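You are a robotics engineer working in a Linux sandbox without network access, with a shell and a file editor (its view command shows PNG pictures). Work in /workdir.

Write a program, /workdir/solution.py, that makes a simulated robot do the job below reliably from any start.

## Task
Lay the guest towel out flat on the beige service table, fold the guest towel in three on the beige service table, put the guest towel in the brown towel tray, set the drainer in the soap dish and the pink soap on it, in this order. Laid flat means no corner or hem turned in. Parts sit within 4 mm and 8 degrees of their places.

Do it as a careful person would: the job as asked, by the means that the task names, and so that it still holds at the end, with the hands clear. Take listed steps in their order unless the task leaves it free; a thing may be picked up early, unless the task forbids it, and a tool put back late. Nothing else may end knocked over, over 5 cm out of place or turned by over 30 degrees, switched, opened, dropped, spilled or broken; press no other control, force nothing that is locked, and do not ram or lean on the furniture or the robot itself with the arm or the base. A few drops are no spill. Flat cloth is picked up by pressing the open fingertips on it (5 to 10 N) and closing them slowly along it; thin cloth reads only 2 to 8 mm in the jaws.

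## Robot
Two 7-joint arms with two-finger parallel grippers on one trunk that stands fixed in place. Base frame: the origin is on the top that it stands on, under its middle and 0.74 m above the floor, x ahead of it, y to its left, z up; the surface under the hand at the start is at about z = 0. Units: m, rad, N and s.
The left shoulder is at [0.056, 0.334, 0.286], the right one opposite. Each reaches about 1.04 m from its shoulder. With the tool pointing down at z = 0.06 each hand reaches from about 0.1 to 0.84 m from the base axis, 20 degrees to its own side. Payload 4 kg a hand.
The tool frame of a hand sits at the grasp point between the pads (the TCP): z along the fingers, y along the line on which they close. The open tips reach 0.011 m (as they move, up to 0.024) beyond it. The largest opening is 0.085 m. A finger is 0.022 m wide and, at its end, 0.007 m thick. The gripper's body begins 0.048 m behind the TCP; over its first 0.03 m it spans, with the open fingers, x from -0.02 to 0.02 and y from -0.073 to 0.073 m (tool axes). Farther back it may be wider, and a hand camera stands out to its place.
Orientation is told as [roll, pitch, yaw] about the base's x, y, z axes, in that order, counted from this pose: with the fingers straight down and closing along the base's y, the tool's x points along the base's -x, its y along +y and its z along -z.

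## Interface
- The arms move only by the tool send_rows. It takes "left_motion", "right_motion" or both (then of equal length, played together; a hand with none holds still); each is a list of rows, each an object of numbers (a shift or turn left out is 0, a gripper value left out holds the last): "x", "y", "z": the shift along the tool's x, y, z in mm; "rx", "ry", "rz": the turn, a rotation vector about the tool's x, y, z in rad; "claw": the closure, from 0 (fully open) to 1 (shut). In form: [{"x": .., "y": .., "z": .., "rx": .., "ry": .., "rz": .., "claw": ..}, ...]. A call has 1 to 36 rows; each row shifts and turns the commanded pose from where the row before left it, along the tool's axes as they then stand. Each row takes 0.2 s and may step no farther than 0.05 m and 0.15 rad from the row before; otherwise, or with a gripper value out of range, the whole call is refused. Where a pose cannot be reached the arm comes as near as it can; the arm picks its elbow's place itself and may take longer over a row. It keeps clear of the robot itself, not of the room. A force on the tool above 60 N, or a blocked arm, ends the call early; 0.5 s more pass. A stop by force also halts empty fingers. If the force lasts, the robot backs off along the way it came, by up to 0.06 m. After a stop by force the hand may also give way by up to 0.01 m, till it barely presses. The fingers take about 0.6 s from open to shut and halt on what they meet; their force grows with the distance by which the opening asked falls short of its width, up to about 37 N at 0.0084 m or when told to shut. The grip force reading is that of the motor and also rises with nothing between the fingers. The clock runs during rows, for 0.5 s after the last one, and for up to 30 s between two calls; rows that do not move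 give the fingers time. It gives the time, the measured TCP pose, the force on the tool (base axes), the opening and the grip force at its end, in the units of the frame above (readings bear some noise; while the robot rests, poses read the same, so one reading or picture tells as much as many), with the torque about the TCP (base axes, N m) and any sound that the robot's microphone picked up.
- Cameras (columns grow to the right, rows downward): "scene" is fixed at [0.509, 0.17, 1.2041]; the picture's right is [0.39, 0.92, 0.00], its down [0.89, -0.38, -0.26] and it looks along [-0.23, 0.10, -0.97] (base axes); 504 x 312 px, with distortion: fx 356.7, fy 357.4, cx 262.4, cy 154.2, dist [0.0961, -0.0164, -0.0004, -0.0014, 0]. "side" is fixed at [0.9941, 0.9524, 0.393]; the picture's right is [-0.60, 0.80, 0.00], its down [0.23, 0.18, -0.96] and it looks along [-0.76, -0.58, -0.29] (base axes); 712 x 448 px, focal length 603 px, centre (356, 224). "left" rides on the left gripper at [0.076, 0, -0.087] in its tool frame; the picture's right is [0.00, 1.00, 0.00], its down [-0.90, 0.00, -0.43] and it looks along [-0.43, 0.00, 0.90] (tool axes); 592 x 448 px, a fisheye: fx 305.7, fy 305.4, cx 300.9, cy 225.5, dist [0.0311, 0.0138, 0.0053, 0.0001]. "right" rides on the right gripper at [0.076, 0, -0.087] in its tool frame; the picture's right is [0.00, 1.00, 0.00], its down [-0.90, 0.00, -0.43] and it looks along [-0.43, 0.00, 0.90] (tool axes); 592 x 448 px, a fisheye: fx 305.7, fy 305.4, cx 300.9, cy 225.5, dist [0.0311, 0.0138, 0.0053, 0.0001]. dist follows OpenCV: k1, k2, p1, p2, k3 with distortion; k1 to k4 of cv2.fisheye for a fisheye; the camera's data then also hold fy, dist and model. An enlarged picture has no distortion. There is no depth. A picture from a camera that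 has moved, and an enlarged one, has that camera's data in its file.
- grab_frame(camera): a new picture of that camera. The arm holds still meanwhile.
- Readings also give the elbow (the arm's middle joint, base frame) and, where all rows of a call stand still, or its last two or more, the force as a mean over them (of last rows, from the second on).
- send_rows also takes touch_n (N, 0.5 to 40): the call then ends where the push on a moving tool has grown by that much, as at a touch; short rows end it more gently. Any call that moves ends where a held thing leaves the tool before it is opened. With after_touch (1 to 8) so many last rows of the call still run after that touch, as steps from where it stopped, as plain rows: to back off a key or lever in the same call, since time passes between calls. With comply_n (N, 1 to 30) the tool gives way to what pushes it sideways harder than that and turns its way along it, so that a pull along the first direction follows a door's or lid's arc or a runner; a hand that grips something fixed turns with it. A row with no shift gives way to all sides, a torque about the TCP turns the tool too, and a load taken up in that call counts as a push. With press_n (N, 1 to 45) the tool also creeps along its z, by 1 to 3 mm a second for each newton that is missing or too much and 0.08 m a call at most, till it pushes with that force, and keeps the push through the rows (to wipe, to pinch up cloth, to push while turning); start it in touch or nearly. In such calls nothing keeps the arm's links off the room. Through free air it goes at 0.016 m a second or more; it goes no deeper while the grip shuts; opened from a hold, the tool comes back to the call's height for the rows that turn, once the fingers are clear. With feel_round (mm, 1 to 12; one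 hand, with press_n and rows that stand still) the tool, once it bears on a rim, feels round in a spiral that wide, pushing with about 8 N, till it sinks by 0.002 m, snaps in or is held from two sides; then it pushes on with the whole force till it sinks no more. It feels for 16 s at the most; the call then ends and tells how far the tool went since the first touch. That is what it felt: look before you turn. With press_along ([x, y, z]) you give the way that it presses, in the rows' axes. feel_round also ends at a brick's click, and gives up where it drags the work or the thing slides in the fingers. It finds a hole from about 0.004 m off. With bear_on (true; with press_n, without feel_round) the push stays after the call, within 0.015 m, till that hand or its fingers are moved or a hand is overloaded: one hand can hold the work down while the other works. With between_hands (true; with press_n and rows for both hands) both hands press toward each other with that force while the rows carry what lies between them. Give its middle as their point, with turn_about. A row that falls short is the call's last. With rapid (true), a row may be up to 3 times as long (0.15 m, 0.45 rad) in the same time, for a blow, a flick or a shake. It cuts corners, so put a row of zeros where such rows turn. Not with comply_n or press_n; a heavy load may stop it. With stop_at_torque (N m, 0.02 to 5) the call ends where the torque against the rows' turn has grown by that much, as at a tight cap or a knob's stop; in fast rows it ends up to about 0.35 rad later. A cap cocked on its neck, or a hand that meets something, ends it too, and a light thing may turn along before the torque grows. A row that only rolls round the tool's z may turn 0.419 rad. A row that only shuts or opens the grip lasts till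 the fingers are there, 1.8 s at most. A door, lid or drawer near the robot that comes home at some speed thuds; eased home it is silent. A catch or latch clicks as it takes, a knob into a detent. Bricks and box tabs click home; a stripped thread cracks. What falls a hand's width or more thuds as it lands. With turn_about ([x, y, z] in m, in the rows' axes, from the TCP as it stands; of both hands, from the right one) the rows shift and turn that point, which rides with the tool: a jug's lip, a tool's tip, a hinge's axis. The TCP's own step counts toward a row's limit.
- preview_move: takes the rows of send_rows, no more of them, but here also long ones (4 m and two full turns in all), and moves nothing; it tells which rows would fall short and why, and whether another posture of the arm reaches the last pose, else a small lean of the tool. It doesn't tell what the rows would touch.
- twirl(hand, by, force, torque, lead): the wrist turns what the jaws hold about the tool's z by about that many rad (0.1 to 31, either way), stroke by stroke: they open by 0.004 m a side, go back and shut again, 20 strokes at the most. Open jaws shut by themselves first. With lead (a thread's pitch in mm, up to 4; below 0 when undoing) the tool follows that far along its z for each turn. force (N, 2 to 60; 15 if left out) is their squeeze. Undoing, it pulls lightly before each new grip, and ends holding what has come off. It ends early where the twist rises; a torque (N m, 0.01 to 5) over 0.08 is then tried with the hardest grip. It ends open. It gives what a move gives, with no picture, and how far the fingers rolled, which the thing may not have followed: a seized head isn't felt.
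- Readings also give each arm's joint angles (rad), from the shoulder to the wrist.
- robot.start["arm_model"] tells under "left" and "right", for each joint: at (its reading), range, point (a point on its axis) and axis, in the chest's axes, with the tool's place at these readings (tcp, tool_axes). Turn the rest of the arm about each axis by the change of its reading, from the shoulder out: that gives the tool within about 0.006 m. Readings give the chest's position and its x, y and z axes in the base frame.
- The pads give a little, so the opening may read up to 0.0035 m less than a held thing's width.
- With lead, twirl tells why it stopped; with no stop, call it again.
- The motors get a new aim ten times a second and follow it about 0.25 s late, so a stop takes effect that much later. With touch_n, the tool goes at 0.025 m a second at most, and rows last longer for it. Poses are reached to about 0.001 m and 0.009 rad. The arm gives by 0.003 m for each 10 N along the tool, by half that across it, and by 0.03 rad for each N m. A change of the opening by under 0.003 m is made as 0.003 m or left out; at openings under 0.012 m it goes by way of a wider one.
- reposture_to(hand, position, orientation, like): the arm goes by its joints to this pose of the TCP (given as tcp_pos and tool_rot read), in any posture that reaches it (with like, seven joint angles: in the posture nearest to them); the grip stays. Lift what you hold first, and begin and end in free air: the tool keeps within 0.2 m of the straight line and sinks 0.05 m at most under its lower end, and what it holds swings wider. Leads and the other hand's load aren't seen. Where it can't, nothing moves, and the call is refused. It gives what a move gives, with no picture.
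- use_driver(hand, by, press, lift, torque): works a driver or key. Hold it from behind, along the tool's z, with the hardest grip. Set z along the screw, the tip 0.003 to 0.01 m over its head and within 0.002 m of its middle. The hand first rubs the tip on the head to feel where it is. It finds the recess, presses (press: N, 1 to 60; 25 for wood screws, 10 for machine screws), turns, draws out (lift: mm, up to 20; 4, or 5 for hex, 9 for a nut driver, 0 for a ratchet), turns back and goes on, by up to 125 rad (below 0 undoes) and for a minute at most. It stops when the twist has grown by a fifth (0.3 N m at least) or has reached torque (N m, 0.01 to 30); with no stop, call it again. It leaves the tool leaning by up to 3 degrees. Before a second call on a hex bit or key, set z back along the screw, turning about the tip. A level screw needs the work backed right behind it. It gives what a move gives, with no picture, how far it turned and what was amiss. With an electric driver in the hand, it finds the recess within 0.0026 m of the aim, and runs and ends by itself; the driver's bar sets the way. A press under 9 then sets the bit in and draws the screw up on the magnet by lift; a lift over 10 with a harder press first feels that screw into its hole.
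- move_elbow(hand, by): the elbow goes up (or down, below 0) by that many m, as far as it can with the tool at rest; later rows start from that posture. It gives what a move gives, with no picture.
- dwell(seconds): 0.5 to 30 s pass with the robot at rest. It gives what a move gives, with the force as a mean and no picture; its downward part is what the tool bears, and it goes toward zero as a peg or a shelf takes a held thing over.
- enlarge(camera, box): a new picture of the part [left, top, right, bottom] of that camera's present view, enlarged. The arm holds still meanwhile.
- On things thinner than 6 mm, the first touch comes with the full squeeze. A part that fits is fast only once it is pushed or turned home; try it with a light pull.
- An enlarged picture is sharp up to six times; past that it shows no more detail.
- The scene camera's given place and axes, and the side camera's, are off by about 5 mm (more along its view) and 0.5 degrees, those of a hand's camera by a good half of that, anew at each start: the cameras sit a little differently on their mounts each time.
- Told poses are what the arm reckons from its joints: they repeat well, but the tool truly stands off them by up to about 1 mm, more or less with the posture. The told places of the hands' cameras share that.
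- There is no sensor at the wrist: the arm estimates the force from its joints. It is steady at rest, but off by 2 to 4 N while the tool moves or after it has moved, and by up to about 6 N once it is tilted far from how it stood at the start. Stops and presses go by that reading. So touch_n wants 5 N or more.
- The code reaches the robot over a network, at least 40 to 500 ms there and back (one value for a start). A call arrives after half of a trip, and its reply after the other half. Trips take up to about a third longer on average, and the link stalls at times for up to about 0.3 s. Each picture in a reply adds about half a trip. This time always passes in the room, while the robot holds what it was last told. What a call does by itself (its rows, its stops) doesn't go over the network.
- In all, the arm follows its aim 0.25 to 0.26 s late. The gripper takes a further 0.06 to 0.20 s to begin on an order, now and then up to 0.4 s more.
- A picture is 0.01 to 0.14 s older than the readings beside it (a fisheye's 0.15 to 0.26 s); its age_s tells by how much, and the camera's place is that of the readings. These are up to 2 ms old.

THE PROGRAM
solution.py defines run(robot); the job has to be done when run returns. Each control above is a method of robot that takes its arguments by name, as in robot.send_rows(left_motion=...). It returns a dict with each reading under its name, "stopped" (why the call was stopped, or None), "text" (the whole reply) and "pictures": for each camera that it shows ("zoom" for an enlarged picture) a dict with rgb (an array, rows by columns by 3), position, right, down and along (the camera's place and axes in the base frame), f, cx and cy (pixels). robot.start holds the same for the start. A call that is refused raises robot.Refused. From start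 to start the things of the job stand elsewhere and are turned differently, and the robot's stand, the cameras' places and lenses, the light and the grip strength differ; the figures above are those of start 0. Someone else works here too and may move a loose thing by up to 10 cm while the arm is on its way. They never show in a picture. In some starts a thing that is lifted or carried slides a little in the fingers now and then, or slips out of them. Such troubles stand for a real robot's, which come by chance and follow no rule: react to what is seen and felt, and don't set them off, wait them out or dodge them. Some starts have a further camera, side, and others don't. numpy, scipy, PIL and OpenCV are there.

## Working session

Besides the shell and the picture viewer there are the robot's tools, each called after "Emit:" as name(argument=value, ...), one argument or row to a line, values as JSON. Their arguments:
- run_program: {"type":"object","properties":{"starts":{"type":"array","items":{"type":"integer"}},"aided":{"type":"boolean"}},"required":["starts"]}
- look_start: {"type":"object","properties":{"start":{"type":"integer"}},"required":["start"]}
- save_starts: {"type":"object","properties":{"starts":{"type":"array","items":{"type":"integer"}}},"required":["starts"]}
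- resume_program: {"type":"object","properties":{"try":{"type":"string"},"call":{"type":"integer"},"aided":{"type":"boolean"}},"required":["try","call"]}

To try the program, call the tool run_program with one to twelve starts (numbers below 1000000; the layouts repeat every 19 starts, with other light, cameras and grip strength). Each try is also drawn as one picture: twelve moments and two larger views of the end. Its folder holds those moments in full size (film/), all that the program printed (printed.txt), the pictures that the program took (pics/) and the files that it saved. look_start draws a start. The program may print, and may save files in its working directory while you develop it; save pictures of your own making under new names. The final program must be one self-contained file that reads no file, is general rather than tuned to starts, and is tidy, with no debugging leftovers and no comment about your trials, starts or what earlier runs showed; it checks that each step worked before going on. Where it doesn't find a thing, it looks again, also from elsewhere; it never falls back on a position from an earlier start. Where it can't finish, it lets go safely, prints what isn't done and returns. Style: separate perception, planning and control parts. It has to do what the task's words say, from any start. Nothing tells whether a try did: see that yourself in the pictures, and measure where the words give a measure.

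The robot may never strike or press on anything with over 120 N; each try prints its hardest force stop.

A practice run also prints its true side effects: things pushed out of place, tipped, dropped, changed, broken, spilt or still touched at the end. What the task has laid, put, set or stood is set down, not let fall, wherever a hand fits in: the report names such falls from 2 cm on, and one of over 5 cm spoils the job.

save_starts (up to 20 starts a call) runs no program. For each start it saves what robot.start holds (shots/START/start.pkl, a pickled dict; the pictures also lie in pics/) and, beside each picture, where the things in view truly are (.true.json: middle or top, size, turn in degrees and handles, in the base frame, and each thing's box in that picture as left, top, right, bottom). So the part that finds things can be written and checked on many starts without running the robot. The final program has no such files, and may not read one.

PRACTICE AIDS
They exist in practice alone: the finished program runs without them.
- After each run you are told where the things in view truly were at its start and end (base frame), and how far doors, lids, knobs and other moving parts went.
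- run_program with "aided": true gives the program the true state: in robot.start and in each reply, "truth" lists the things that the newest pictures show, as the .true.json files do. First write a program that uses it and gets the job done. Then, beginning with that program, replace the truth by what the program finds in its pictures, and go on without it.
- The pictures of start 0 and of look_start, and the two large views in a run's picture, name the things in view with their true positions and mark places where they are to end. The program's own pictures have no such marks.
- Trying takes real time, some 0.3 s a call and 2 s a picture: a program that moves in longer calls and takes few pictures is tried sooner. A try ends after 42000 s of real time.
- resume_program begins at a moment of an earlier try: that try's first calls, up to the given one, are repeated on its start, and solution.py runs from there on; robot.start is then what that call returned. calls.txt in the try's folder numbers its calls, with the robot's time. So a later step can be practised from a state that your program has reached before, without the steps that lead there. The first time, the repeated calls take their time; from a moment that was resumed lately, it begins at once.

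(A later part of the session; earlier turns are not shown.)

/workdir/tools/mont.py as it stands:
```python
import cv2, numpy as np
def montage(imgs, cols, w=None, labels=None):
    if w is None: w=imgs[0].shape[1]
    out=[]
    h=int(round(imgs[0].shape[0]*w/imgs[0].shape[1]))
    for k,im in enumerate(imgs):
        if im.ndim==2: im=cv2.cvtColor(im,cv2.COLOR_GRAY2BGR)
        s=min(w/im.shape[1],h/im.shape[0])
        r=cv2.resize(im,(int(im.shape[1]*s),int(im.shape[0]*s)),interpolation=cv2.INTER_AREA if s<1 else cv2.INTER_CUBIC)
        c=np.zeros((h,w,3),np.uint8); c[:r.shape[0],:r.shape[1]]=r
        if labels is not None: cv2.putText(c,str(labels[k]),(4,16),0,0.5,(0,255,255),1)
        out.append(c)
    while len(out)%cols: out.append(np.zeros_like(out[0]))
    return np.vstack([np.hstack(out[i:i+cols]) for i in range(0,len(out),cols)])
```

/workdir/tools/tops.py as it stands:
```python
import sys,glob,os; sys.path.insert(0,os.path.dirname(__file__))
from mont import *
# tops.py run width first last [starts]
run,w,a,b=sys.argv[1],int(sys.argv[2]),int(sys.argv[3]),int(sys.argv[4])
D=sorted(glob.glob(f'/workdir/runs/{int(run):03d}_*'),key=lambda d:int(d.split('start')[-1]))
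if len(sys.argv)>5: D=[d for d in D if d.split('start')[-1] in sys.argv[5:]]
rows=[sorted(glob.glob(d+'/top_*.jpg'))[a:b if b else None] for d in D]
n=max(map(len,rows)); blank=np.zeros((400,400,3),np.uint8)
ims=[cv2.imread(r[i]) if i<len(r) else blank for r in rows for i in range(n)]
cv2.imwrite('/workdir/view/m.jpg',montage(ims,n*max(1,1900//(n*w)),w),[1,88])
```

Emit:
run_program(
  starts=[1,2,3,4,5,7,9,10,12,14,16,18],
  aided=true,
)

```text
start 1: the program ran to its end; ended at 86 s after 39 calls; force stops 0; side effects: guest towel is still touched; picture: runs/013_start1/film.png
truly, at the start (base frame, m): guest towel middle [0.288, 0.183, 0.024], its own corners [[0.411, 0.2, 0.007], [0.35, 0.286, 0.007], [0.164, 0.192, 0.024], [0.203, 0.074, 0.048]], 27% lying open; beige service table top [0.33, -0.15, 0.0], turned 90.0 degrees; towel tray top [0.489, -0.467, 0.004], turned 72.0 degrees; soap drainer middle [0.58, 0.214, 0.014], turned 180.0 degrees; guest soap middle [0.58, 0.294, 0.015], turned 180.0 degrees; laundry tub middle [0.287, 0.185, 0.033], turned 117.0 degrees; soap dish middle [0.58, 0.12, 0.012], turned 180.0 degrees; soap tray middle [0.58, 0.2, 0.006], turned 90.0 degrees
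truly, at the end (base frame, m): guest towel middle [0.124, -0.245, 0.139], its own corners [[0.308, -0.479, 0.098], [0.172, -0.282, 0.068], [-0.031, -0.049, 0.22], [0.047, -0.127, 0.016]], 21% lying open; beige service table top [0.33, -0.15, 0.0], turned 90.0 degrees; towel tray top [0.489, -0.467, 0.004], turned 72.0 degrees; soap drainer middle [0.58, 0.214, 0.014], turned 180.0 degrees; guest soap middle [0.58, 0.294, 0.015], turned 180.0 degrees; brown towel tray middle [0.489, -0.467, 0.011], turned 72.0 degrees
Trying again: found no way to lay the towel down
Could not draw back: a hand fell short
Trying again: found no place to look from
Could not draw back: a hand fell short
Trying again: found no place to look from
Could not draw back: a hand fell short
Trying again: found no place to look from
Could not draw back: a hand fell short
Trying again: found no place to look from
Could not draw back: a hand fell short
Trying again: found no place to look from
Could not draw back: a hand fell short
Trying again: found no place to look from
Could not draw back: a hand fell short
Trying again: found no place to look from
Could not draw back: a hand fell short
Trying again: found no place to look from
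Could not draw back: a hand fell short
flat False 1 39

start 2: the program ran to its end; ended at 416 s after 202 calls; force stops 0; side effects: none; picture: runs/013_start2/film.png
truly, at the start (base frame, m): guest towel middle [0.278, 0.201, 0.024], its own corners [[0.39, 0.149, 0.007], [0.385, 0.254, 0.007], [0.179, 0.276, 0.024], [0.147, 0.156, 0.048]], 26% lying open; beige service table top [0.33, -0.15, 0.0], turned 90.0 degrees; towel tray top [0.469, -0.415, 0.004], turned 92.0 degrees; soap drainer middle [0.58, 0.214, 0.014], turned 180.0 degrees; guest soap middle [0.58, 0.294, 0.015], turned 180.0 degrees; laundry tub middle [0.277, 0.203, 0.033], turned 84.0 degrees; soap dish middle [0.58, 0.12, 0.012], turned 180.0 degrees; soap tray middle [0.58, 0.2, 0.006], turned 90.0 degrees
truly, at the end (base frame, m): guest towel middle [0.463, -0.406, 0.014], its own corners [[0.601, -0.473, 0.022], [0.325, -0.467, 0.031], [0.359, -0.359, 0.028], [0.608, -0.353, 0.013]], 36% lying open; beige service table top [0.33, -0.15, 0.0], turned 90.0 degrees; towel tray top [0.469, -0.415, 0.004], turned 92.0 degrees; soap drainer middle [0.58, 0.214, 0.014], turned 180.0 degrees; guest soap middle [0.58, 0.294, 0.015], turned 180.0 degrees; brown towel tray middle [0.469, -0.415, 0.011], turned 92.0 degrees; laundry tub middle [0.279, 0.203, 0.033], turned 84.0 degrees; soap tray middle [0.58, 0.2, 0.006], turned 90.0 degrees
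flat True 9 166

start 3: the program ran to its end; ended at 397 s after 183 calls; force stops 0; side effects: none; picture: runs/013_start3/film.png
truly, at the start (base frame, m): guest towel middle [0.264, 0.175, 0.024], its own corners [[0.352, 0.087, 0.007], [0.383, 0.188, 0.007], [0.196, 0.279, 0.024], [0.125, 0.176, 0.048]], 27% lying open; beige service table top [0.33, -0.15, 0.0], turned 90.0 degrees; towel tray top [0.495, -0.434, 0.004], turned 105.0 degrees; soap drainer middle [0.58, 0.214, 0.014], turned 180.0 degrees; guest soap middle [0.58, 0.294, 0.015], turned 180.0 degrees; laundry tub middle [0.264, 0.177, 0.033], turned 64.0 degrees; soap dish middle [0.58, 0.12, 0.012], turned 180.0 degrees; soap tray middle [0.58, 0.2, 0.006], turned 90.0 degrees
truly, at the end (base frame, m): guest towel middle [0.468, -0.424, 0.019], its own corners [[0.338, -0.301, 0.003], [0.456, -0.474, 0.007], [0.628, -0.414, 0.023], [0.37, -0.483, 0.019]], 38% lying open; beige service table top [0.33, -0.15, 0.0], turned 90.0 degrees; towel tray top [0.495, -0.434, 0.004], turned 105.0 degrees; soap drainer middle [0.58, 0.214, 0.014], turned 180.0 degrees; guest soap middle [0.58, 0.294, 0.015], turned 180.0 degrees; brown towel tray middle [0.495, -0.434, 0.011], turned 105.0 degrees; laundry tub middle [0.265, 0.176, 0.033], turned 64.0 degrees; soap tray middle [0.58, 0.2, 0.006], turned 90.0 degrees
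flat True 8 148

start 4: the program ran to its end; ended at 311 s after 168 calls; force stops 0; side effects: none; picture: runs/013_start4/film.png
truly, at the start (base frame, m): guest towel middle [0.324, 0.195, 0.024], its own corners [[0.447, 0.19, 0.007], [0.403, 0.285, 0.007], [0.204, 0.227, 0.024], [0.22, 0.103, 0.048]], 27% lying open; beige service table top [0.33, -0.15, 0.0], turned 90.0 degrees; towel tray top [0.477, -0.377, 0.004], turned 107.0 degrees; soap drainer middle [0.58, 0.214, 0.014], turned 180.0 degrees; guest soap middle [0.58, 0.294, 0.015], turned 180.0 degrees; laundry tub middle [0.322, 0.197, 0.033], turned 106.0 degrees; soap tray middle [0.58, 0.2, 0.006], turned 90.0 degrees; soap dish middle [0.58, 0.12, 0.012], turned 180.0 degrees
truly, at the end (base frame, m): guest towel middle [0.457, -0.371, 0.02], its own corners [[0.597, -0.321, 0.015], [0.369, -0.442, 0.032], [0.369, -0.455, 0.007], [0.619, -0.372, 0.007]], 33% lying open; beige service table top [0.33, -0.15, 0.0], turned 90.0 degrees; towel tray top [0.477, -0.377, 0.004], turned 107.0 degrees; soap drainer middle [0.58, 0.214, 0.014], turned 180.0 degrees; guest soap middle [0.58, 0.294, 0.015], turned 180.0 degrees; laundry tub middle [0.322, 0.197, 0.033], turned 106.0 degrees; brown towel tray middle [0.477, -0.377, 0.011], turned 107.0 degrees; soap tray middle [0.58, 0.2, 0.006], turned 90.0 degrees
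flat True 7 131

start 5: the program ran to its end; ended at 407 s after 176 calls; force stops 0; side effects: none; picture: runs/013_start5/film.png
truly, at the start (base frame, m): guest towel middle [0.466, 0.4, 0.024], its own corners [[0.482, 0.277, 0.007], [0.568, 0.338, 0.007], [0.476, 0.524, 0.024], [0.357, 0.485, 0.048]], 26% lying open; beige service table top [0.269, 0.085, 0.0], turned 45.0 degrees; towel tray top [0.231, -0.206, 0.004], turned 44.0 degrees; soap drainer middle [0.703, 0.166, 0.014], turned 135.0 degrees; guest soap middle [0.759, 0.222, 0.015], turned 135.0 degrees; laundry tub middle [0.467, 0.401, 0.033], turned 26.0 degrees; brown towel tray middle [0.231, -0.206, 0.011], turned 44.0 degrees; soap dish middle [0.636, 0.099, 0.012], turned 135.0 degrees; soap tray middle [0.693, 0.156, 0.006], turned 45.0 degrees
truly, at the end (base frame, m): guest towel middle [0.292, 0.053, 0.012], its own corners [[0.226, 0.023, 0.003], [0.087, 0.206, 0.035], [0.466, 0.107, 0.003], [0.43, -0.16, 0.019]], 48% lying open; beige service table top [0.269, 0.085, 0.0], turned 45.0 degrees; towel tray top [0.231, -0.206, 0.004], turned 44.0 degrees; soap drainer middle [0.703, 0.166, 0.014], turned 135.0 degrees; guest soap middle [0.759, 0.222, 0.015], turned 135.0 degrees; brown towel tray middle [0.231, -0.206, 0.011], turned 44.0 degrees; soap dish middle [0.636, 0.099, 0.012], turned 135.0 degrees; soap tray middle [0.693, 0.156, 0.006], turned 45.0 degrees; laundry tub middle [0.47, 0.399, 0.033], turned 27.0 degrees
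flat False 9 176

start 7: the program ran to its end; ended at 134 s after 71 calls; force stops 0; side effects: none; picture: runs/013_start7/film.png
truly, at the start (base frame, m): guest towel middle [0.306, 0.186, 0.024], its own corners [[0.411, 0.119, 0.007], [0.42, 0.224, 0.007], [0.218, 0.273, 0.024], [0.17, 0.158, 0.048]], 27% lying open; beige service table top [0.33, -0.15, 0.0], turned 90.0 degrees; towel tray top [0.466, -0.427, 0.004], turned 104.0 degrees; soap drainer middle [0.58, 0.214, 0.014], turned 180.0 degrees; guest soap middle [0.58, 0.294, 0.015], turned 180.0 degrees; laundry tub middle [0.306, 0.188, 0.033], turned 76.0 degrees; soap tray middle [0.58, 0.2, 0.006], turned 90.0 degrees; soap dish middle [0.58, 0.12, 0.012], turned 180.0 degrees; brown towel tray middle [0.466, -0.427, 0.011], turned 104.0 degrees
truly, at the end (base frame, m): guest towel middle [0.334, -0.168, 0.003], its own corners [[0.171, -0.381, 0.003], [0.078, -0.131, 0.003], [0.494, 0.034, 0.003], [0.584, -0.224, 0.003]], 100% lying open; beige service table top [0.33, -0.15, 0.0], turned 90.0 degrees; towel tray top [0.466, -0.427, 0.004], turned 104.0 degrees; soap drainer middle [0.58, 0.214, 0.014], turned 180.0 degrees; guest soap middle [0.58, 0.294, 0.015], turned 180.0 degrees; laundry tub middle [0.307, 0.188, 0.033], turned 76.0 degrees; soap tray middle [0.58, 0.2, 0.006], turned 90.0 degrees
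flat True 3 58
setback a pinch came up empty

start 9: the program ran to its end; ended at 290 s after 146 calls; force stops 0; side effects: none; picture: runs/013_start9/film.png
truly, at the start (base frame, m): guest towel middle [0.445, 0.4, 0.024], its own corners [[0.449, 0.276, 0.007], [0.54, 0.328, 0.007], [0.467, 0.522, 0.024], [0.346, 0.496, 0.048]], 27% lying open; beige service table top [0.269, 0.085, 0.0], turned 45.0 degrees; towel tray top [0.193, -0.203, 0.004], turned 46.0 degrees; soap drainer middle [0.703, 0.165, 0.014], turned 135.0 degrees; guest soap middle [0.759, 0.222, 0.015], turned 135.0 degrees; laundry tub middle [0.447, 0.402, 0.033], turned 20.0 degrees; soap dish middle [0.636, 0.099, 0.012], turned 135.0 degrees; brown towel tray middle [0.193, -0.203, 0.011], turned 46.0 degrees; soap tray middle [0.693, 0.156, 0.006], turned 45.0 degrees
truly, at the end (base frame, m): guest towel middle [0.19, -0.175, 0.018], its own corners [[0.323, -0.241, 0.011], [0.111, -0.086, 0.026], [0.184, 0.025, 0.007], [0.136, -0.202, 0.007]], 40% lying open; beige service table top [0.269, 0.085, 0.0], turned 45.0 degrees; towel tray top [0.193, -0.203, 0.004], turned 46.0 degrees; soap drainer middle [0.703, 0.165, 0.014], turned 135.0 degrees; guest soap middle [0.759, 0.222, 0.015], turned 135.0 degrees; laundry tub middle [0.447, 0.401, 0.033], turned 20.0 degrees; brown towel tray middle [0.193, -0.203, 0.011], turned 46.0 degrees
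flat True 6 111

start 10: the program ran to its end; ended at 189 s after 93 calls; force stops 0; side effects: none; picture: runs/013_start10/film.png
truly, at the start (base frame, m): guest towel middle [0.294, 0.189, 0.024], its own corners [[0.385, 0.105, 0.007], [0.413, 0.207, 0.007], [0.222, 0.291, 0.024], [0.156, 0.185, 0.048]], 26% lying open; beige service table top [0.33, -0.15, 0.0], turned 90.0 degrees; towel tray top [0.484, -0.399, 0.004], turned 92.0 degrees; soap drainer middle [0.58, 0.214, 0.014], turned 180.0 degrees; guest soap middle [0.58, 0.294, 0.015], turned 180.0 degrees; soap tray middle [0.58, 0.2, 0.006], turned 90.0 degrees; soap dish middle [0.58, 0.12, 0.012], turned 180.0 degrees; laundry tub middle [0.294, 0.191, 0.033], turned 66.0 degrees
truly, at the end (base frame, m): guest towel middle [0.496, -0.403, 0.016], its own corners [[0.635, -0.405, 0.033], [0.362, -0.406, 0.017], [0.357, -0.336, 0.01], [0.621, -0.349, 0.042]], 32% lying open; beige service table top [0.33, -0.15, 0.0], turned 90.0 degrees; towel tray top [0.484, -0.399, 0.004], turned 92.0 degrees; soap drainer middle [0.58, 0.214, 0.014], turned 180.0 degrees; guest soap middle [0.58, 0.294, 0.015], turned 180.0 degrees; brown towel tray middle [0.484, -0.399, 0.011], turned 92.0 degrees; laundry tub middle [0.294, 0.191, 0.033], turned 66.0 degrees; soap tray middle [0.58, 0.2, 0.006], turned 90.0 degrees
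flat True 3 56

start 12: the program ran to its end; ended at 360 s after 164 calls; force stops 0; side effects: none; picture: runs/013_start12/film.png
truly, at the start (base frame, m): guest towel middle [0.3, 0.199, 0.024], its own corners [[0.414, 0.151, 0.007], [0.405, 0.256, 0.007], [0.198, 0.271, 0.024], [0.171, 0.149, 0.048]], 26% lying open; beige service table top [0.33, -0.15, 0.0], turned 90.0 degrees; towel tray top [0.469, -0.41, 0.004], turned 69.0 degrees; soap drainer middle [0.58, 0.214, 0.014], turned 180.0 degrees; guest soap middle [0.58, 0.294, 0.015], turned 180.0 degrees; laundry tub middle [0.299, 0.202, 0.033], turned 86.0 degrees; soap dish middle [0.58, 0.12, 0.012], turned 180.0 degrees; soap tray middle [0.58, 0.2, 0.006], turned 90.0 degrees
truly, at the end (base frame, m): guest towel middle [0.49, -0.067, 0.008], its own corners [[0.576, -0.023, 0.003], [0.378, 0.081, 0.007], [0.309, -0.215, 0.003], [0.546, -0.243, 0.003]], 77% lying open; beige service table top [0.33, -0.15, 0.0], turned 90.0 degrees; towel tray top [0.469, -0.41, 0.004], turned 69.0 degrees; soap drainer middle [0.58, 0.214, 0.014], turned 180.0 degrees; guest soap middle [0.58, 0.294, 0.015], turned 180.0 degrees; brown towel tray middle [0.469, -0.41, 0.011], turned 69.0 degrees; laundry tub middle [0.292, 0.197, 0.033], turned 84.0 degrees; soap tray middle [0.58, 0.2, 0.006], turned 90.0 degrees
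Trying again: the towel is not where it was seen
Trying again: a pinch came up empty
Trying again: a pinch came up empty
Trying again: the load slipped out of the fingers
Trying again: a pinch came up empty
Trying again: a pinch came up empty
flat False 9 164

start 14: the program ran to its end; ended at 295 s after 145 calls; force stops 0; side effects: none; picture: runs/013_start14/film.png
truly, at the start (base frame, m): guest towel middle [0.332, 0.214, 0.024], its own corners [[0.447, 0.168, 0.007], [0.436, 0.273, 0.007], [0.229, 0.283, 0.024], [0.204, 0.161, 0.048]], 26% lying open; beige service table top [0.33, -0.15, 0.0], turned 90.0 degrees; towel tray top [0.498, -0.501, 0.004], turned 100.0 degrees; soap drainer middle [0.58, 0.214, 0.014], turned 180.0 degrees; guest soap middle [0.58, 0.294, 0.015], turned 180.0 degrees; laundry tub middle [0.331, 0.216, 0.033], turned 87.0 degrees; soap dish middle [0.58, 0.12, 0.012], turned 180.0 degrees; soap tray middle [0.58, 0.2, 0.006], turned 90.0 degrees
truly, at the end (base frame, m): guest towel middle [0.518, -0.5, 0.017], its own corners [[0.638, -0.517, 0.027], [0.398, -0.581, 0.015], [0.388, -0.53, 0.035], [0.616, -0.391, 0.048]], 35% lying open; beige service table top [0.33, -0.15, 0.0], turned 90.0 degrees; towel tray top [0.498, -0.501, 0.004], turned 100.0 degrees; soap drainer middle [0.58, 0.214, 0.014], turned 180.0 degrees; guest soap middle [0.58, 0.294, 0.015], turned 180.0 degrees; brown towel tray middle [0.498, -0.501, 0.011], turned 100.0 degrees; laundry tub middle [0.332, 0.216, 0.033], turned 87.0 degrees; soap tray middle [0.58, 0.2, 0.006], turned 90.0 degrees
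flat True 6 109

start 16: the program ran to its end; ended at 217 s after 104 calls; force stops 0; side effects: none; picture: runs/013_start16/film.png
truly, at the start (base frame, m): guest towel middle [0.296, 0.195, 0.024], its own corners [[0.419, 0.189, 0.007], [0.376, 0.284, 0.007], [0.176, 0.228, 0.024], [0.192, 0.104, 0.048]], 26% lying open; beige service table top [0.33, -0.15, 0.0], turned 90.0 degrees; towel tray top [0.501, -0.512, 0.004], turned 103.0 degrees; soap drainer middle [0.58, 0.214, 0.014], turned 180.0 degrees; guest soap middle [0.58, 0.294, 0.015], turned 180.0 degrees; soap tray middle [0.58, 0.2, 0.006], turned 90.0 degrees; laundry tub middle [0.294, 0.197, 0.033], turned 106.0 degrees; soap dish middle [0.58, 0.12, 0.012], turned 180.0 degrees
truly, at the end (base frame, m): guest towel middle [0.474, -0.509, 0.02], its own corners [[0.607, -0.454, 0.007], [0.398, -0.527, 0.078], [0.401, -0.523, 0.062], [0.592, -0.422, 0.03]], 34% lying open; beige service table top [0.33, -0.15, 0.0], turned 90.0 degrees; towel tray top [0.501, -0.512, 0.004], turned 103.0 degrees; soap drainer middle [0.58, 0.214, 0.014], turned 180.0 degrees; guest soap middle [0.58, 0.294, 0.015], turned 180.0 degrees; laundry tub middle [0.303, 0.198, 0.033], turned 106.0 degrees; brown towel tray middle [0.501, -0.512, 0.011], turned 103.0 degrees; soap tray middle [0.58, 0.2, 0.006], turned 90.0 degrees
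Trying again: a pinch came up empty
flat True 4 69

start 18: the program ran to its end; ended at 204 s after 93 calls; force stops 0; side effects: none; picture: runs/013_start18/film.png
truly, at the start (base frame, m): guest towel middle [0.255, 0.202, 0.024], its own corners [[0.359, 0.136, 0.007], [0.368, 0.241, 0.007], [0.166, 0.289, 0.024], [0.119, 0.174, 0.048]], 26% lying open; beige service table top [0.33, -0.15, 0.0], turned 90.0 degrees; towel tray top [0.495, -0.499, 0.004], turned 98.0 degrees; soap drainer middle [0.58, 0.214, 0.014], turned 180.0 degrees; guest soap middle [0.58, 0.294, 0.015], turned 180.0 degrees; soap tray middle [0.58, 0.2, 0.006], turned 90.0 degrees; laundry tub middle [0.254, 0.205, 0.033], turned 76.0 degrees; soap dish middle [0.58, 0.12, 0.012], turned 180.0 degrees
truly, at the end (base frame, m): guest towel middle [0.509, -0.501, 0.017], its own corners [[0.362, -0.464, 0.013], [0.623, -0.429, 0.037], [0.642, -0.492, 0.032], [0.381, -0.534, 0.027]], 33% lying open; beige service table top [0.33, -0.15, 0.0], turned 90.0 degrees; towel tray top [0.495, -0.499, 0.004], turned 98.0 degrees; soap drainer middle [0.58, 0.214, 0.014], turned 180.0 degrees; guest soap middle [0.58, 0.294, 0.015], turned 180.0 degrees; brown towel tray middle [0.495, -0.499, 0.011], turned 98.0 degrees; laundry tub middle [0.256, 0.204, 0.033], turned 76.0 degrees; soap tray middle [0.58, 0.2, 0.006], turned 90.0 degrees
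flat True 3 56
```

```bash
cd /workdir; python3 tools/tops.py 13 236 -4 0 2 3 4 9 10 14 16 18; for s in 2 3 4 9 10 14 16 18; do echo == $s; grep -E "VARIANT|FOLD|TRAY" runs/013_start$s/log.txt | cut -c1-260; done
```

```text
== 2
VARIANT (0, 0.06, 0.022, 0.5, 0.025, 0.03)
  FOLD length 0.449 E 0.288 before [[0.441, -0.139], [0.445, 0.136], [0.001, 0.138], [-0.002, -0.13]] after [[0.427, -0.142], [0.436, 0.131], [0.264, 0.133], [0.265, -0.138]] sil [0.13 0.43]
  FOLD length 0.303 E 0.293 before [[0.002, 0.138], [-0.001, -0.136], [0.171, -0.134], [0.165, 0.137]] after [[0.268, 0.134], [0.135, -0.027], [0.153, -0.132], [0.147, 0.136]] sil [0.129 0.283]
  TRAY [[0.13, -0.063], [-0.146, -0.047], [-0.108, 0.06], [0.141, 0.057]] [-0.155 -0.079] [0.144 0.09 ]
== 3
VARIANT (1, 0.06, 0.018, 0, 0.05, 0)
  FOLD length 0.447 E 0.288 before [[0.436, 0.158], [0.443, -0.118], [-0.002, -0.13], [-0.003, 0.139]] after [[0.422, 0.155], [0.429, -0.117], [0.144, -0.099], [0.105, 0.029]] sil [0.114 0.427]
  FOLD length 0.315 E 0.305 before [[0.003, -0.14], [0.002, 0.132], [0.286, 0.107], [0.323, -0.021]] after [[0.167, -0.122], [0.136, 0.028], [0.223, 0.14], [0.307, -0.022]] sil [0.133 0.297]
  TRAY [[-0.117, 0.169], [-0.048, -0.029], [0.134, -0.015], [-0.133, -0.015]] [-0.152 -0.08 ] [0.141 0.17 ]
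== 4
VARIANT (0, 0.09, 0.018, 0, 0.05, 0.03)
  FOLD length 0.442 E 0.288 before [[0.001, -0.136], [-0.002, 0.142], [0.444, 0.15], [0.446, -0.12]] after [[0.201, -0.137], [0.195, 0.134], [0.43, 0.145], [0.423, -0.133]] sil [0.127 0.435]
  FOLD length 0.308 E 0.298 before [[0.22, 0.148], [0.235, -0.122], [0.0, -0.141], [-0.001, 0.137]] after [[0.198, 0.148], [0.211, -0.126], [0.27, -0.136], [0.261, 0.139]] sil [0.128 0.283]
  TRAY [[0.131, 0.018], [-0.122, -0.031], [-0.126, -0.043], [0.137, -0.037]] [-0.173 -0.076] [0.136 0.092]
== 9
VARIANT (1, 0.06, 0.018, 0, 0.05, 0)
  FOLD length 0.448 E 0.288 before [[-0.002, -0.143], [-0.002, 0.133], [0.446, 0.137], [0.443, -0.133]] after [[0.254, -0.126], [0.118, 0.063], [0.424, 0.137], [0.424, -0.133]] sil [0.115 0.424]
  FOLD length 0.31 E 0.3 before [[0.163, 0.132], [0.3, -0.057], [-0.005, -0.132], [-0.007, 0.137]] after [[0.146, 0.134], [0.283, -0.06], [0.17, -0.105], [0.105, 0.034]] sil [0.117 0.285]
  TRAY [[0.12, 0.063], [-0.14, 0.027], [-0.165, 0.158], [-0.042, -0.039]] [-0.178 -0.079] [0.138 0.166]
== 10
VARIANT (0, 0.09, 0.018, 0, 0.05, 0.03)
  FOLD length 0.451 E 0.288 before [[0.002, 0.136], [0.001, -0.139], [0.449, -0.146], [0.449, 0.123]] after [[0.214, 0.137], [0.215, -0.139], [0.429, -0.148], [0.428, 0.127]] sil [0.13 0.43]
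  FOLD length 0.3 E 0.29 before [[0.205, -0.149], [0.208, 0.127], [-0.007, 0.138], [-0.008, -0.136]] after [[0.192, -0.151], [0.198, 0.127], [0.269, 0.133], [0.252, -0.138]] sil [0.126 0.281]
  TRAY [[0.151, -0.011], [-0.122, -0.003], [-0.125, 0.067], [0.139, 0.045]] [-0.132 -0.083] [0.164 0.079]
== 14
VARIANT (0, 0.06, 0.022, 0.5, 0.025, 0.03)
  FOLD length 0.447 E 0.288 before [[0.002, 0.14], [0.001, -0.138], [0.445, -0.141], [0.45, 0.125]] after [[0.272, 0.129], [0.26, -0.139], [0.427, -0.146], [0.431, 0.132]] sil [0.125 0.438]
  FOLD length 0.312 E 0.302 before [[0.157, -0.137], [0.168, 0.13], [0.001, 0.137], [-0.001, -0.141]] after [[0.143, -0.136], [0.15, 0.13], [0.205, 0.122], [0.122, -0.035]] sil [0.13  0.286]
  TRAY [[0.135, -0.04], [-0.112, -0.061], [-0.113, -0.009], [0.135, 0.088]] [-0.132 -0.098] [0.173 0.107]
== 16
VARIANT (1, 0.06, 0.018, 0, 0.05, 0)
  FOLD length 0.448 E 0.288 before [[-0.002, -0.135], [-0.007, 0.141], [0.439, 0.148], [0.443, -0.117]] after [[0.249, -0.14], [0.117, 0.042], [0.421, 0.147], [0.426, -0.119]] sil [0.124 0.433]
  FOLD length 0.311 E 0.301 before [[0.179, 0.149], [0.309, -0.034], [0.004, -0.136], [0.002, 0.13]] after [[0.172, 0.15], [0.298, -0.036], [0.128, -0.063], [0.138, 0.081]] sil [0.126 0.297]
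  TRAY [[0.116, 0.033], [-0.104, 0.009], [-0.1, 0.012], [0.109, 0.067]] [-0.184 -0.105] [0.118 0.093]
== 18
VARIANT (0, 0.09, 0.018, 0, 0.05, 0.03)
  FOLD length 0.442 E 0.288 before [[0.44, -0.145], [0.442, 0.131], [-0.004, 0.13], [-0.005, -0.136]] after [[0.426, -0.141], [0.42, 0.135], [0.23, 0.135], [0.216, -0.136]] sil [0.129 0.421]
  FOLD length 0.292 E 0.282 before [[-0.0, 0.141], [0.0, -0.136], [0.19, -0.138], [0.209, 0.132]] after [[0.251, 0.138], [0.246, -0.134], [0.181, -0.135], [0.185, 0.133]] sil [0.12  0.277]
  TRAY [[-0.127, 0.053], [0.136, 0.052], [0.147, -0.014], [-0.118, -0.019]] [-0.135 -0.088] [0.165 0.07 ]
```

View /workdir/view/m.jpg

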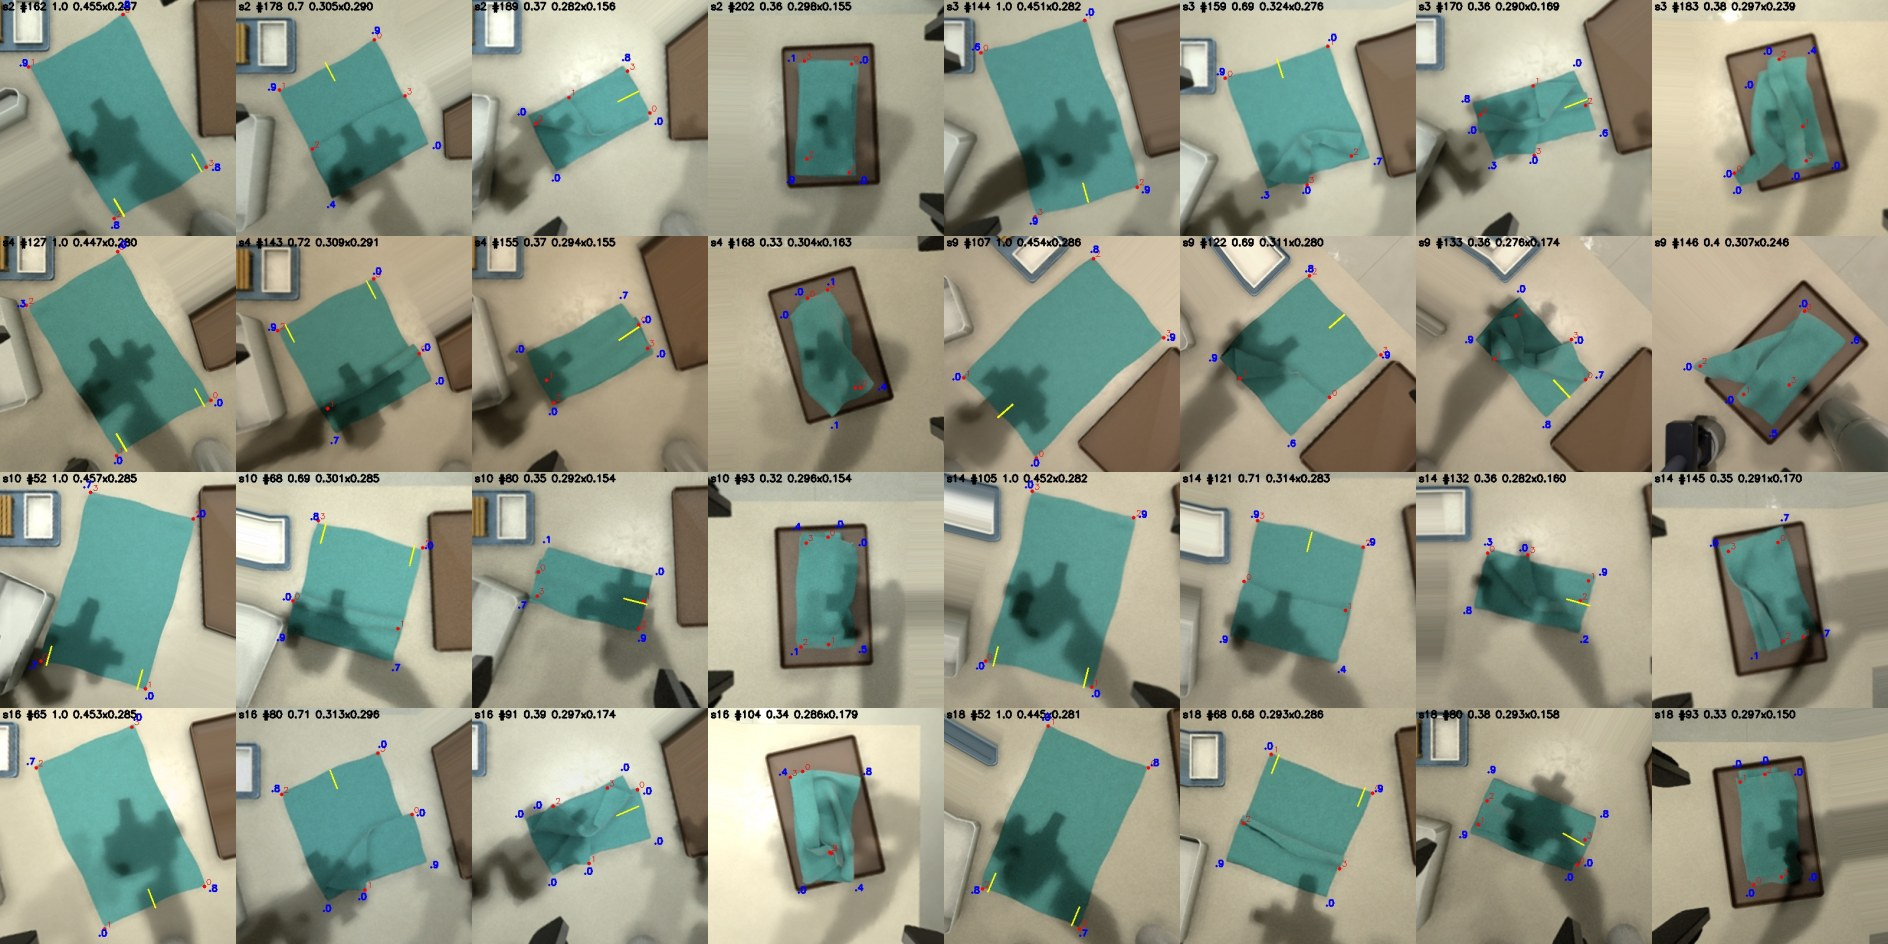

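```bash
cd /workdir; cat runs/013_start1/log.txt | head -16 | cut -c1-420; echo; grep -vE "plan cpu|no plan" runs/013_start12/log.txt | cut -c1-210; echo; tail -6 runs/013_start7/log.txt | cut -c1-330; python3 tools/tops.py 13 190 0 10 2 3 4 5 9 12 14
```

```text
[5] t=18.3 wall=48 area 0.0353 box 0.290x0.146 open 0.27 top 0.062 sides [0.105 0.209 0.127 0.247] cz [0.007 0.007 0.024 0.048] 
     plan cpu 0.7 corner dist [0.08] {'l': (array([0.332, 0.208, 0.005, 2.042, 0.   , 0.   ]), array([ 0.23 , -0.3  ,  0.035,  2.618,  0.   ,  0.   ]))}
     pinch [9] touch z 0.0116 dt 3.1 [(0.0183, 0.0124, 43.1)]
     lifted [(0.0115, 38.7)]
     release [12] {'left': 0.0105}
[16] t=43.4 wall=347 area 0.0463 box 0.303x0.228 open 0.37 top 0.067 sides [0.139 0.136 0.127 0.172] cz [0.005 0.008 0.003 0.038] 
     no plan [array([ 0.23 , -0.123]), array([ 0.162, -0.335])]
     plan cpu 0.7 corner dist [0.026, 0.028] {'r': (array([ 0.374, -0.274,  0.005,  3.705,  0.   ,  0.   ]), array([ 0.553, -0.082,  0.012,  2.225,  0.   ,  0.   ])), 'l': (array([ 0.227, -0.122,  0.005,  2.807,  0.   ,  0.   ]), array([0.413, 0.1  , 0.012, 2.225, 0.   , 0.   ]))}
     pinch [27] touch z 0.0018 0.0008 dt 6.5 [(0.0051, 0.0053, 10.7), (0.0026, 0.004, 43.6)]
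     !! [28] miss 0.005 None {'right': (array([ 0.37 , -0.265,  0.045,  3.705,  0.   ,  0.   ,  0.   ]), 0.0047, [-1.0, -2.7, 2.2]), 'left': (array([ 0.225, -0.122,  0.045,  2.807,  0.   ,  0.   ,  0.   ]), 0.004, [0.1, -1.7, 0.0])} t: 63.7 | left_tcp_pos: [0.2255, -0.1194, 0.0653] | left_tool_rot: [-0.002, -0.003, 2.81] | left_wrist_force: [0.1, -1.7, 0.0] | left_wrist_torque: [0.09, -0.14, -0.04]
     lifted [(0.0047, 10.5), (0.004, 44.2)]
     pull [30] 0.211 -> 0.494 None [(0.004, [1.1, -2.6, 0.6]), (0.0047, [-2.8, -0.7, 1.3])]
     !! [31] miss 0.125 None {'left': (array([-0.021, -0.066,  0.1  ,  2.226, -0.   , -0.   ,  0.   ]), 0.004, [1.6, -1.5, 1.5]), 'right': (array([ 0.28 , -0.457,  0.1  ,  2.231,  0.   , -0.   ,  0.   ]), 0.0047, [-2.6, -0.6, 2.8])} t: 77.7 | left_tcp_pos: [-0.0202, -0.0651, 0.2499] | left_tool_rot: [0.032, 0.026, 2.225] | left_wrist_force: [1.6, -1.5, 1.5] | left_wrist_torque: [-0.04, 0.07, 0.14] | 
     !! [32] miss 0.125 None {'left': (array([-0.02 , -0.066,  0.1  ,  2.225, -0.   , -0.   ,  0.   ]), 0.004, [2.3, -2.2, -0.9]), 'right': (array([ 0.28 , -0.458,  0.1  ,  2.225,  0.   , -0.   ,  0.   ]), 0.0047, [-0.6, -0.9, 1.1])} t: 79.3 | left_tcp_pos: [-0.0214, -0.0641, 0.2494] | left_tool_rot: [0.031, 0.024, 2.225] | left_wrist_force: [2.3, -2.2, -0.9] | left_wrist_torque: [0.02, 0.04, 0.02] | 
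     !! [33] miss 0.121 None {'left': (array([-0.022, -0.065,  0.1  ,  2.225, -0.   , -0.   ,  0.   ]), 0.004, [-0.2, -4.6, 0.0]), 'right': (array([ 0.281, -0.458,  0.1  ,  2.227,  0.   , -0.   ,  0.   ]), 0.0047, [-3.3, -1.3, 2.3])} t: 80.3 | left_tcp_pos: [-0.0209, -0.0634, 0.2451] | left_tool_rot: [0.031, 0.024, 2.225] | left_wrist_force: [-0.2, -4.6, 0.0] | left_wrist_torque: [0.41, -0.32, 0.1] | 
     !! [34] miss 0.120 None {'left': (array([-0.021, -0.064,  0.1  ,  2.225, -0.   , -0.   ,  0.   ]), 0.004, [-0.2, -3.2, 0.1]), 'right': (array([ 0.281, -0.458,  0.1  ,  2.227,  0.   , -0.   ,  0.   ]), 0.0047, [-2.0, -0.8, 0.7])} t: 81.2 | left_tcp_pos: [-0.021, -0.064, 0.2442] | left_tool_rot: [0.028, 0.019, 2.227] | left_wrist_force: [-0.2, -3.2, 0.1] | left_wrist_torque: [0.17, -0.33, 0.19] | l

[5] t=18.6 wall=62 area 0.0346 box 0.282x0.147 open 0.26 top 0.062 sides [0.105 0.208 0.127 0.246] cz [0.007 0.007 0.024 0.048] 
     pinch [9] touch z 0.0103 dt 2.7 [(0.0176, 0.016, 23.2)]
     !! [10] miss 0.004 None {'left': (array([0.349, 0.199, 0.07 , 1.501, 0.   , 0.   , 0.   ]), 0.0088, [0.3, -0.4, -0.4])} t: 31.6 | left_tcp_pos: [0.3491, 0.1987, 0.0905] | left_tool_rot: [-0.006, 0.005, 1.4
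     lifted [(0.0088, 25.0)]
     release [12] {'left': 0.008}
[16] t=48.2 wall=351 area 0.0506 box 0.350x0.196 open 0.42 top 0.068 sides [0.112 0.238 0.076 0.231] cz [0.005 0.003 0.003 0.005] 
     SETBACK the towel is not where it was seen {'left': 0.0852, 'right': 0.0852}
[31] t=71.8 wall=427 area 0.0489 box 0.340x0.195 open 0.42 top 0.068 sides [0.112 0.238 0.076 0.231] cz [0.005 0.003 0.003 0.005] 
     pinch [40] touch z 0.007 0.0013 dt 6.7 [(0.0122, 0.0027, 24.7), (0.003, 0.0068, 5.3)]
     lifted [(0.0027, 25.2), (0.0065, 4.6)]
     pull [43] 0.264 -> 0.495 stopped in row 24 (left hand): the held thing left the tool; the commanded pose is now the measured one [(0.0, [1.7, -0.9, -0.5]), (0.0027, [0.3, -2.3, 0.3])]
     release [45] {'left': 0.0, 'right': 0.0027}
[51] t=118.0 wall=923 area 0.0343 box 0.355x0.144 open 0.31 top 0.053 sides [0.254 0.311 0.097 0.064] cz [ 0.015  0.018 -0.022  0.002] 
     pinch [60] touch z 0.0032 0.0003 dt 2.3 [(0.0055, 0.0077, 18.7), (0.0027, 0.008, 21.6)]
     !! [61] miss 0.005 None {'left': (array([ 0.733,  0.058,  0.045,  1.596,  0.008, -0.3  ,  0.   ]), 0.0071, [0.0, -0.8, -1.0]), 'right': (array([ 0.614, -0.245,  0.045,  4.091,  0.   ,  0.   ,  0.   ]), 0.0
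     lifted [(0.0071, 17.7), (0.008, 21.1)]
     pull [63] 0.321 -> 0.377 stopped in row 9 (left hand): the force on the tool changed by as much as was asked; the commanded pose now lies on the row's line, as far along as the tool got [(0.0048, [-4.2, 0.
     !! [65] miss 0.004 None {'left': (array([ 0.465, -0.19 ,  0.012,  0.007,  0.   ,  0.   ,  0.   ]), 0.0044, [-4.9, 0.7, 2.5]), 'right': (array([ 0.095, -0.19 ,  0.012,  3.143, -0.7  , -0.001,  0.   ]), 0.00
     release [65] {'left': 0.0044, 'right': 0.0071}
[69] t=157.3 wall=1301 area 0.0775 box 0.346x0.311 open 0.67 top 0.031 sides [0.262 0.326 0.12  0.284] cz [0.009 0.007 0.009 0.007] 
     pinch [78] touch z 0.0083 0.0078 dt 1.7 [(0.0107, 0.0128, 24.1), (0.0037, 0.0, 20.3)]
     SETBACK a pinch came up empty {'left': 0.0, 'right': 0.0121}
     release [79] {'left': 0.0, 'right': 0.0121}
[85] t=190.8 wall=1432 area 0.0793 box 0.386x0.286 open 0.68 top 0.03 sides [0.263 0.347 0.12  0.285] cz [0.007 0.009 0.005 0.007] 
     pinch [94] touch z 0.0075 0.0091 dt 2.7 [(0.0024, 0.0, 14.0), (0.01, 0.008, 16.9)]
     SETBACK a pinch came up empty {'left': 0.0, 'right': 0.0068}
     release [95] {'left': 0.0, 'right': 0.0068}
[101] t=217.0 wall=1589 area 0.0802 box 0.406x0.280 open 0.69 top 0.032 sides [0.271 0.366 0.118 0.283] cz [0.003 0.006 0.003 0.006] 
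     pinch [112] touch z 0.0087 0.0112 dt 6.0 [(0.0038, 0.0032, 17.9), (0.0099, 0.0083, 22.4)]
     !! [113] miss 0.004 None {'right': (array([ 0.491, -0.044,  0.045,  3.021,  0.   ,  0.   ,  0.   ]), 0.0027, [0.8, -0.4, -0.1]), 'left': (array([ 0.188, -0.054,  0.045,  3.127,  0.   ,  0.   ,  0.   ]), 0.
     lifted [(0.0027, 17.8), (0.0068, 18.8)]
     pull [115] 0.292 -> 0.312 stopped in row 5 (right hand): the force on the tool changed by as much as was asked; the commanded pose now lies on the row's line, as far along as the tool got [(0.0065, [3.5, -
     release [117] {'left': 0.006, 'right': 0.0027}
[121] t=260.0 wall=1986 area 0.0895 box 0.372x0.276 open 0.77 top 0.037 sides [0.22  0.313 0.237 0.223] cz [0.003 0.012 0.003 0.003] 
     pinch [129] touch z 0.0159 0.0132 dt 10.8 [(0.0064, 0.0024, 8.3), (0.0032, 0.0, 19.9)]
     !! [130] miss 0.003 stopped in row 1 (right hand): the held thing left the tool; the commanded pose is now the measured one {'left': (array([0.408, 0.073, 0.045, 2.641, 0.   , 0.   , 0.   ]), 0.0, [0.0, -0
     SETBACK the load slipped out of the fingers {'left': 0.0, 'right': 0.0}
     release [130] {'left': 0.0, 'right': 0.0}
[136] t=298.1 wall=2248 area 0.0894 box 0.370x0.278 open 0.77 top 0.037 sides [0.224 0.322 0.237 0.223] cz [0.003 0.009 0.003 0.003] 
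     pinch [144] touch z 0.0159 0.0145 dt 1.7 [(0.0195, 0.0, 20.4), (0.012, 0.0, 18.1)]
     !! [145] miss 0.004 None {'left': (array([0.403, 0.08 , 0.045, 2.476, 0.   , 0.   , 0.   ]), 0.0, [0.9, -0.8, -1.3]), 'right': (array([ 0.334, -0.206,  0.045,  1.41 ,  0.   ,  0.   ,  0.   ]), 0.0, [0.8, -
     SETBACK a pinch came up empty {'left': 0.0, 'right': 0.0}
     release [145] {'left': 0.0, 'right': 0.0}
[151] t=325.8 wall=2363 area 0.0893 box 0.369x0.278 open 0.77 top 0.037 sides [0.224 0.324 0.237 0.223] cz [0.003 0.007 0.003 0.003] 
     pinch [159] touch z 0.0109 0.0106 dt 10.8 [(0.0033, 0.0083, 3.7), (0.0035, 0.0003, 2.0)]
     !! [160] miss 0.002 stopped in row 1 (right hand): the held thing left the tool; the commanded pose is now the measured one {'left': (array([0.405, 0.082, 0.045, 2.441, 0.   , 0.   , 0.   ]), 0.0044, [0.4,
     SETBACK a pinch came up empty {'left': 0.0044, 'right': 0.0}
     release [160] {'left': 0.0044, 'right': 0.0}

VARIANT (0, 0.06, 0.022, 0.5, 0.025, 0.03)
     plan cpu 0.1 corner dist [0.033, 0.029] {'l': (array([ 0.113, -0.137,  0.005,  1.948,  0.   ,  0.   ]), array([ 0.297, -0.064,  0.022,  1.948, -0.465, -0.184])), 'r': (array([ 0.2  , -0.354,  0.005,  1.948, -0.221,  0.558]), array([ 0.384, -0.281,  0.022,  1.948, -0.465, -0.184]))}
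     pinch [64] touch z 0.0047 0.006 dt 2.0 [(0.0032, 0.0, 16.2), (0.0085, 0.005, 13.9)]
     SETBACK a pinch came up empty {'left': 0.0, 'right': 0.005}
     release [65] {'left': 0.0, 'right': 0.005}
[71] t=134.2 wall=1093 area 0.1190 box 0.453x0.286 open 1.0 top 0.008 sides [0.267 0.448 0.273 0.442] cz [0.003 0.003 0.003 0.003] 
```

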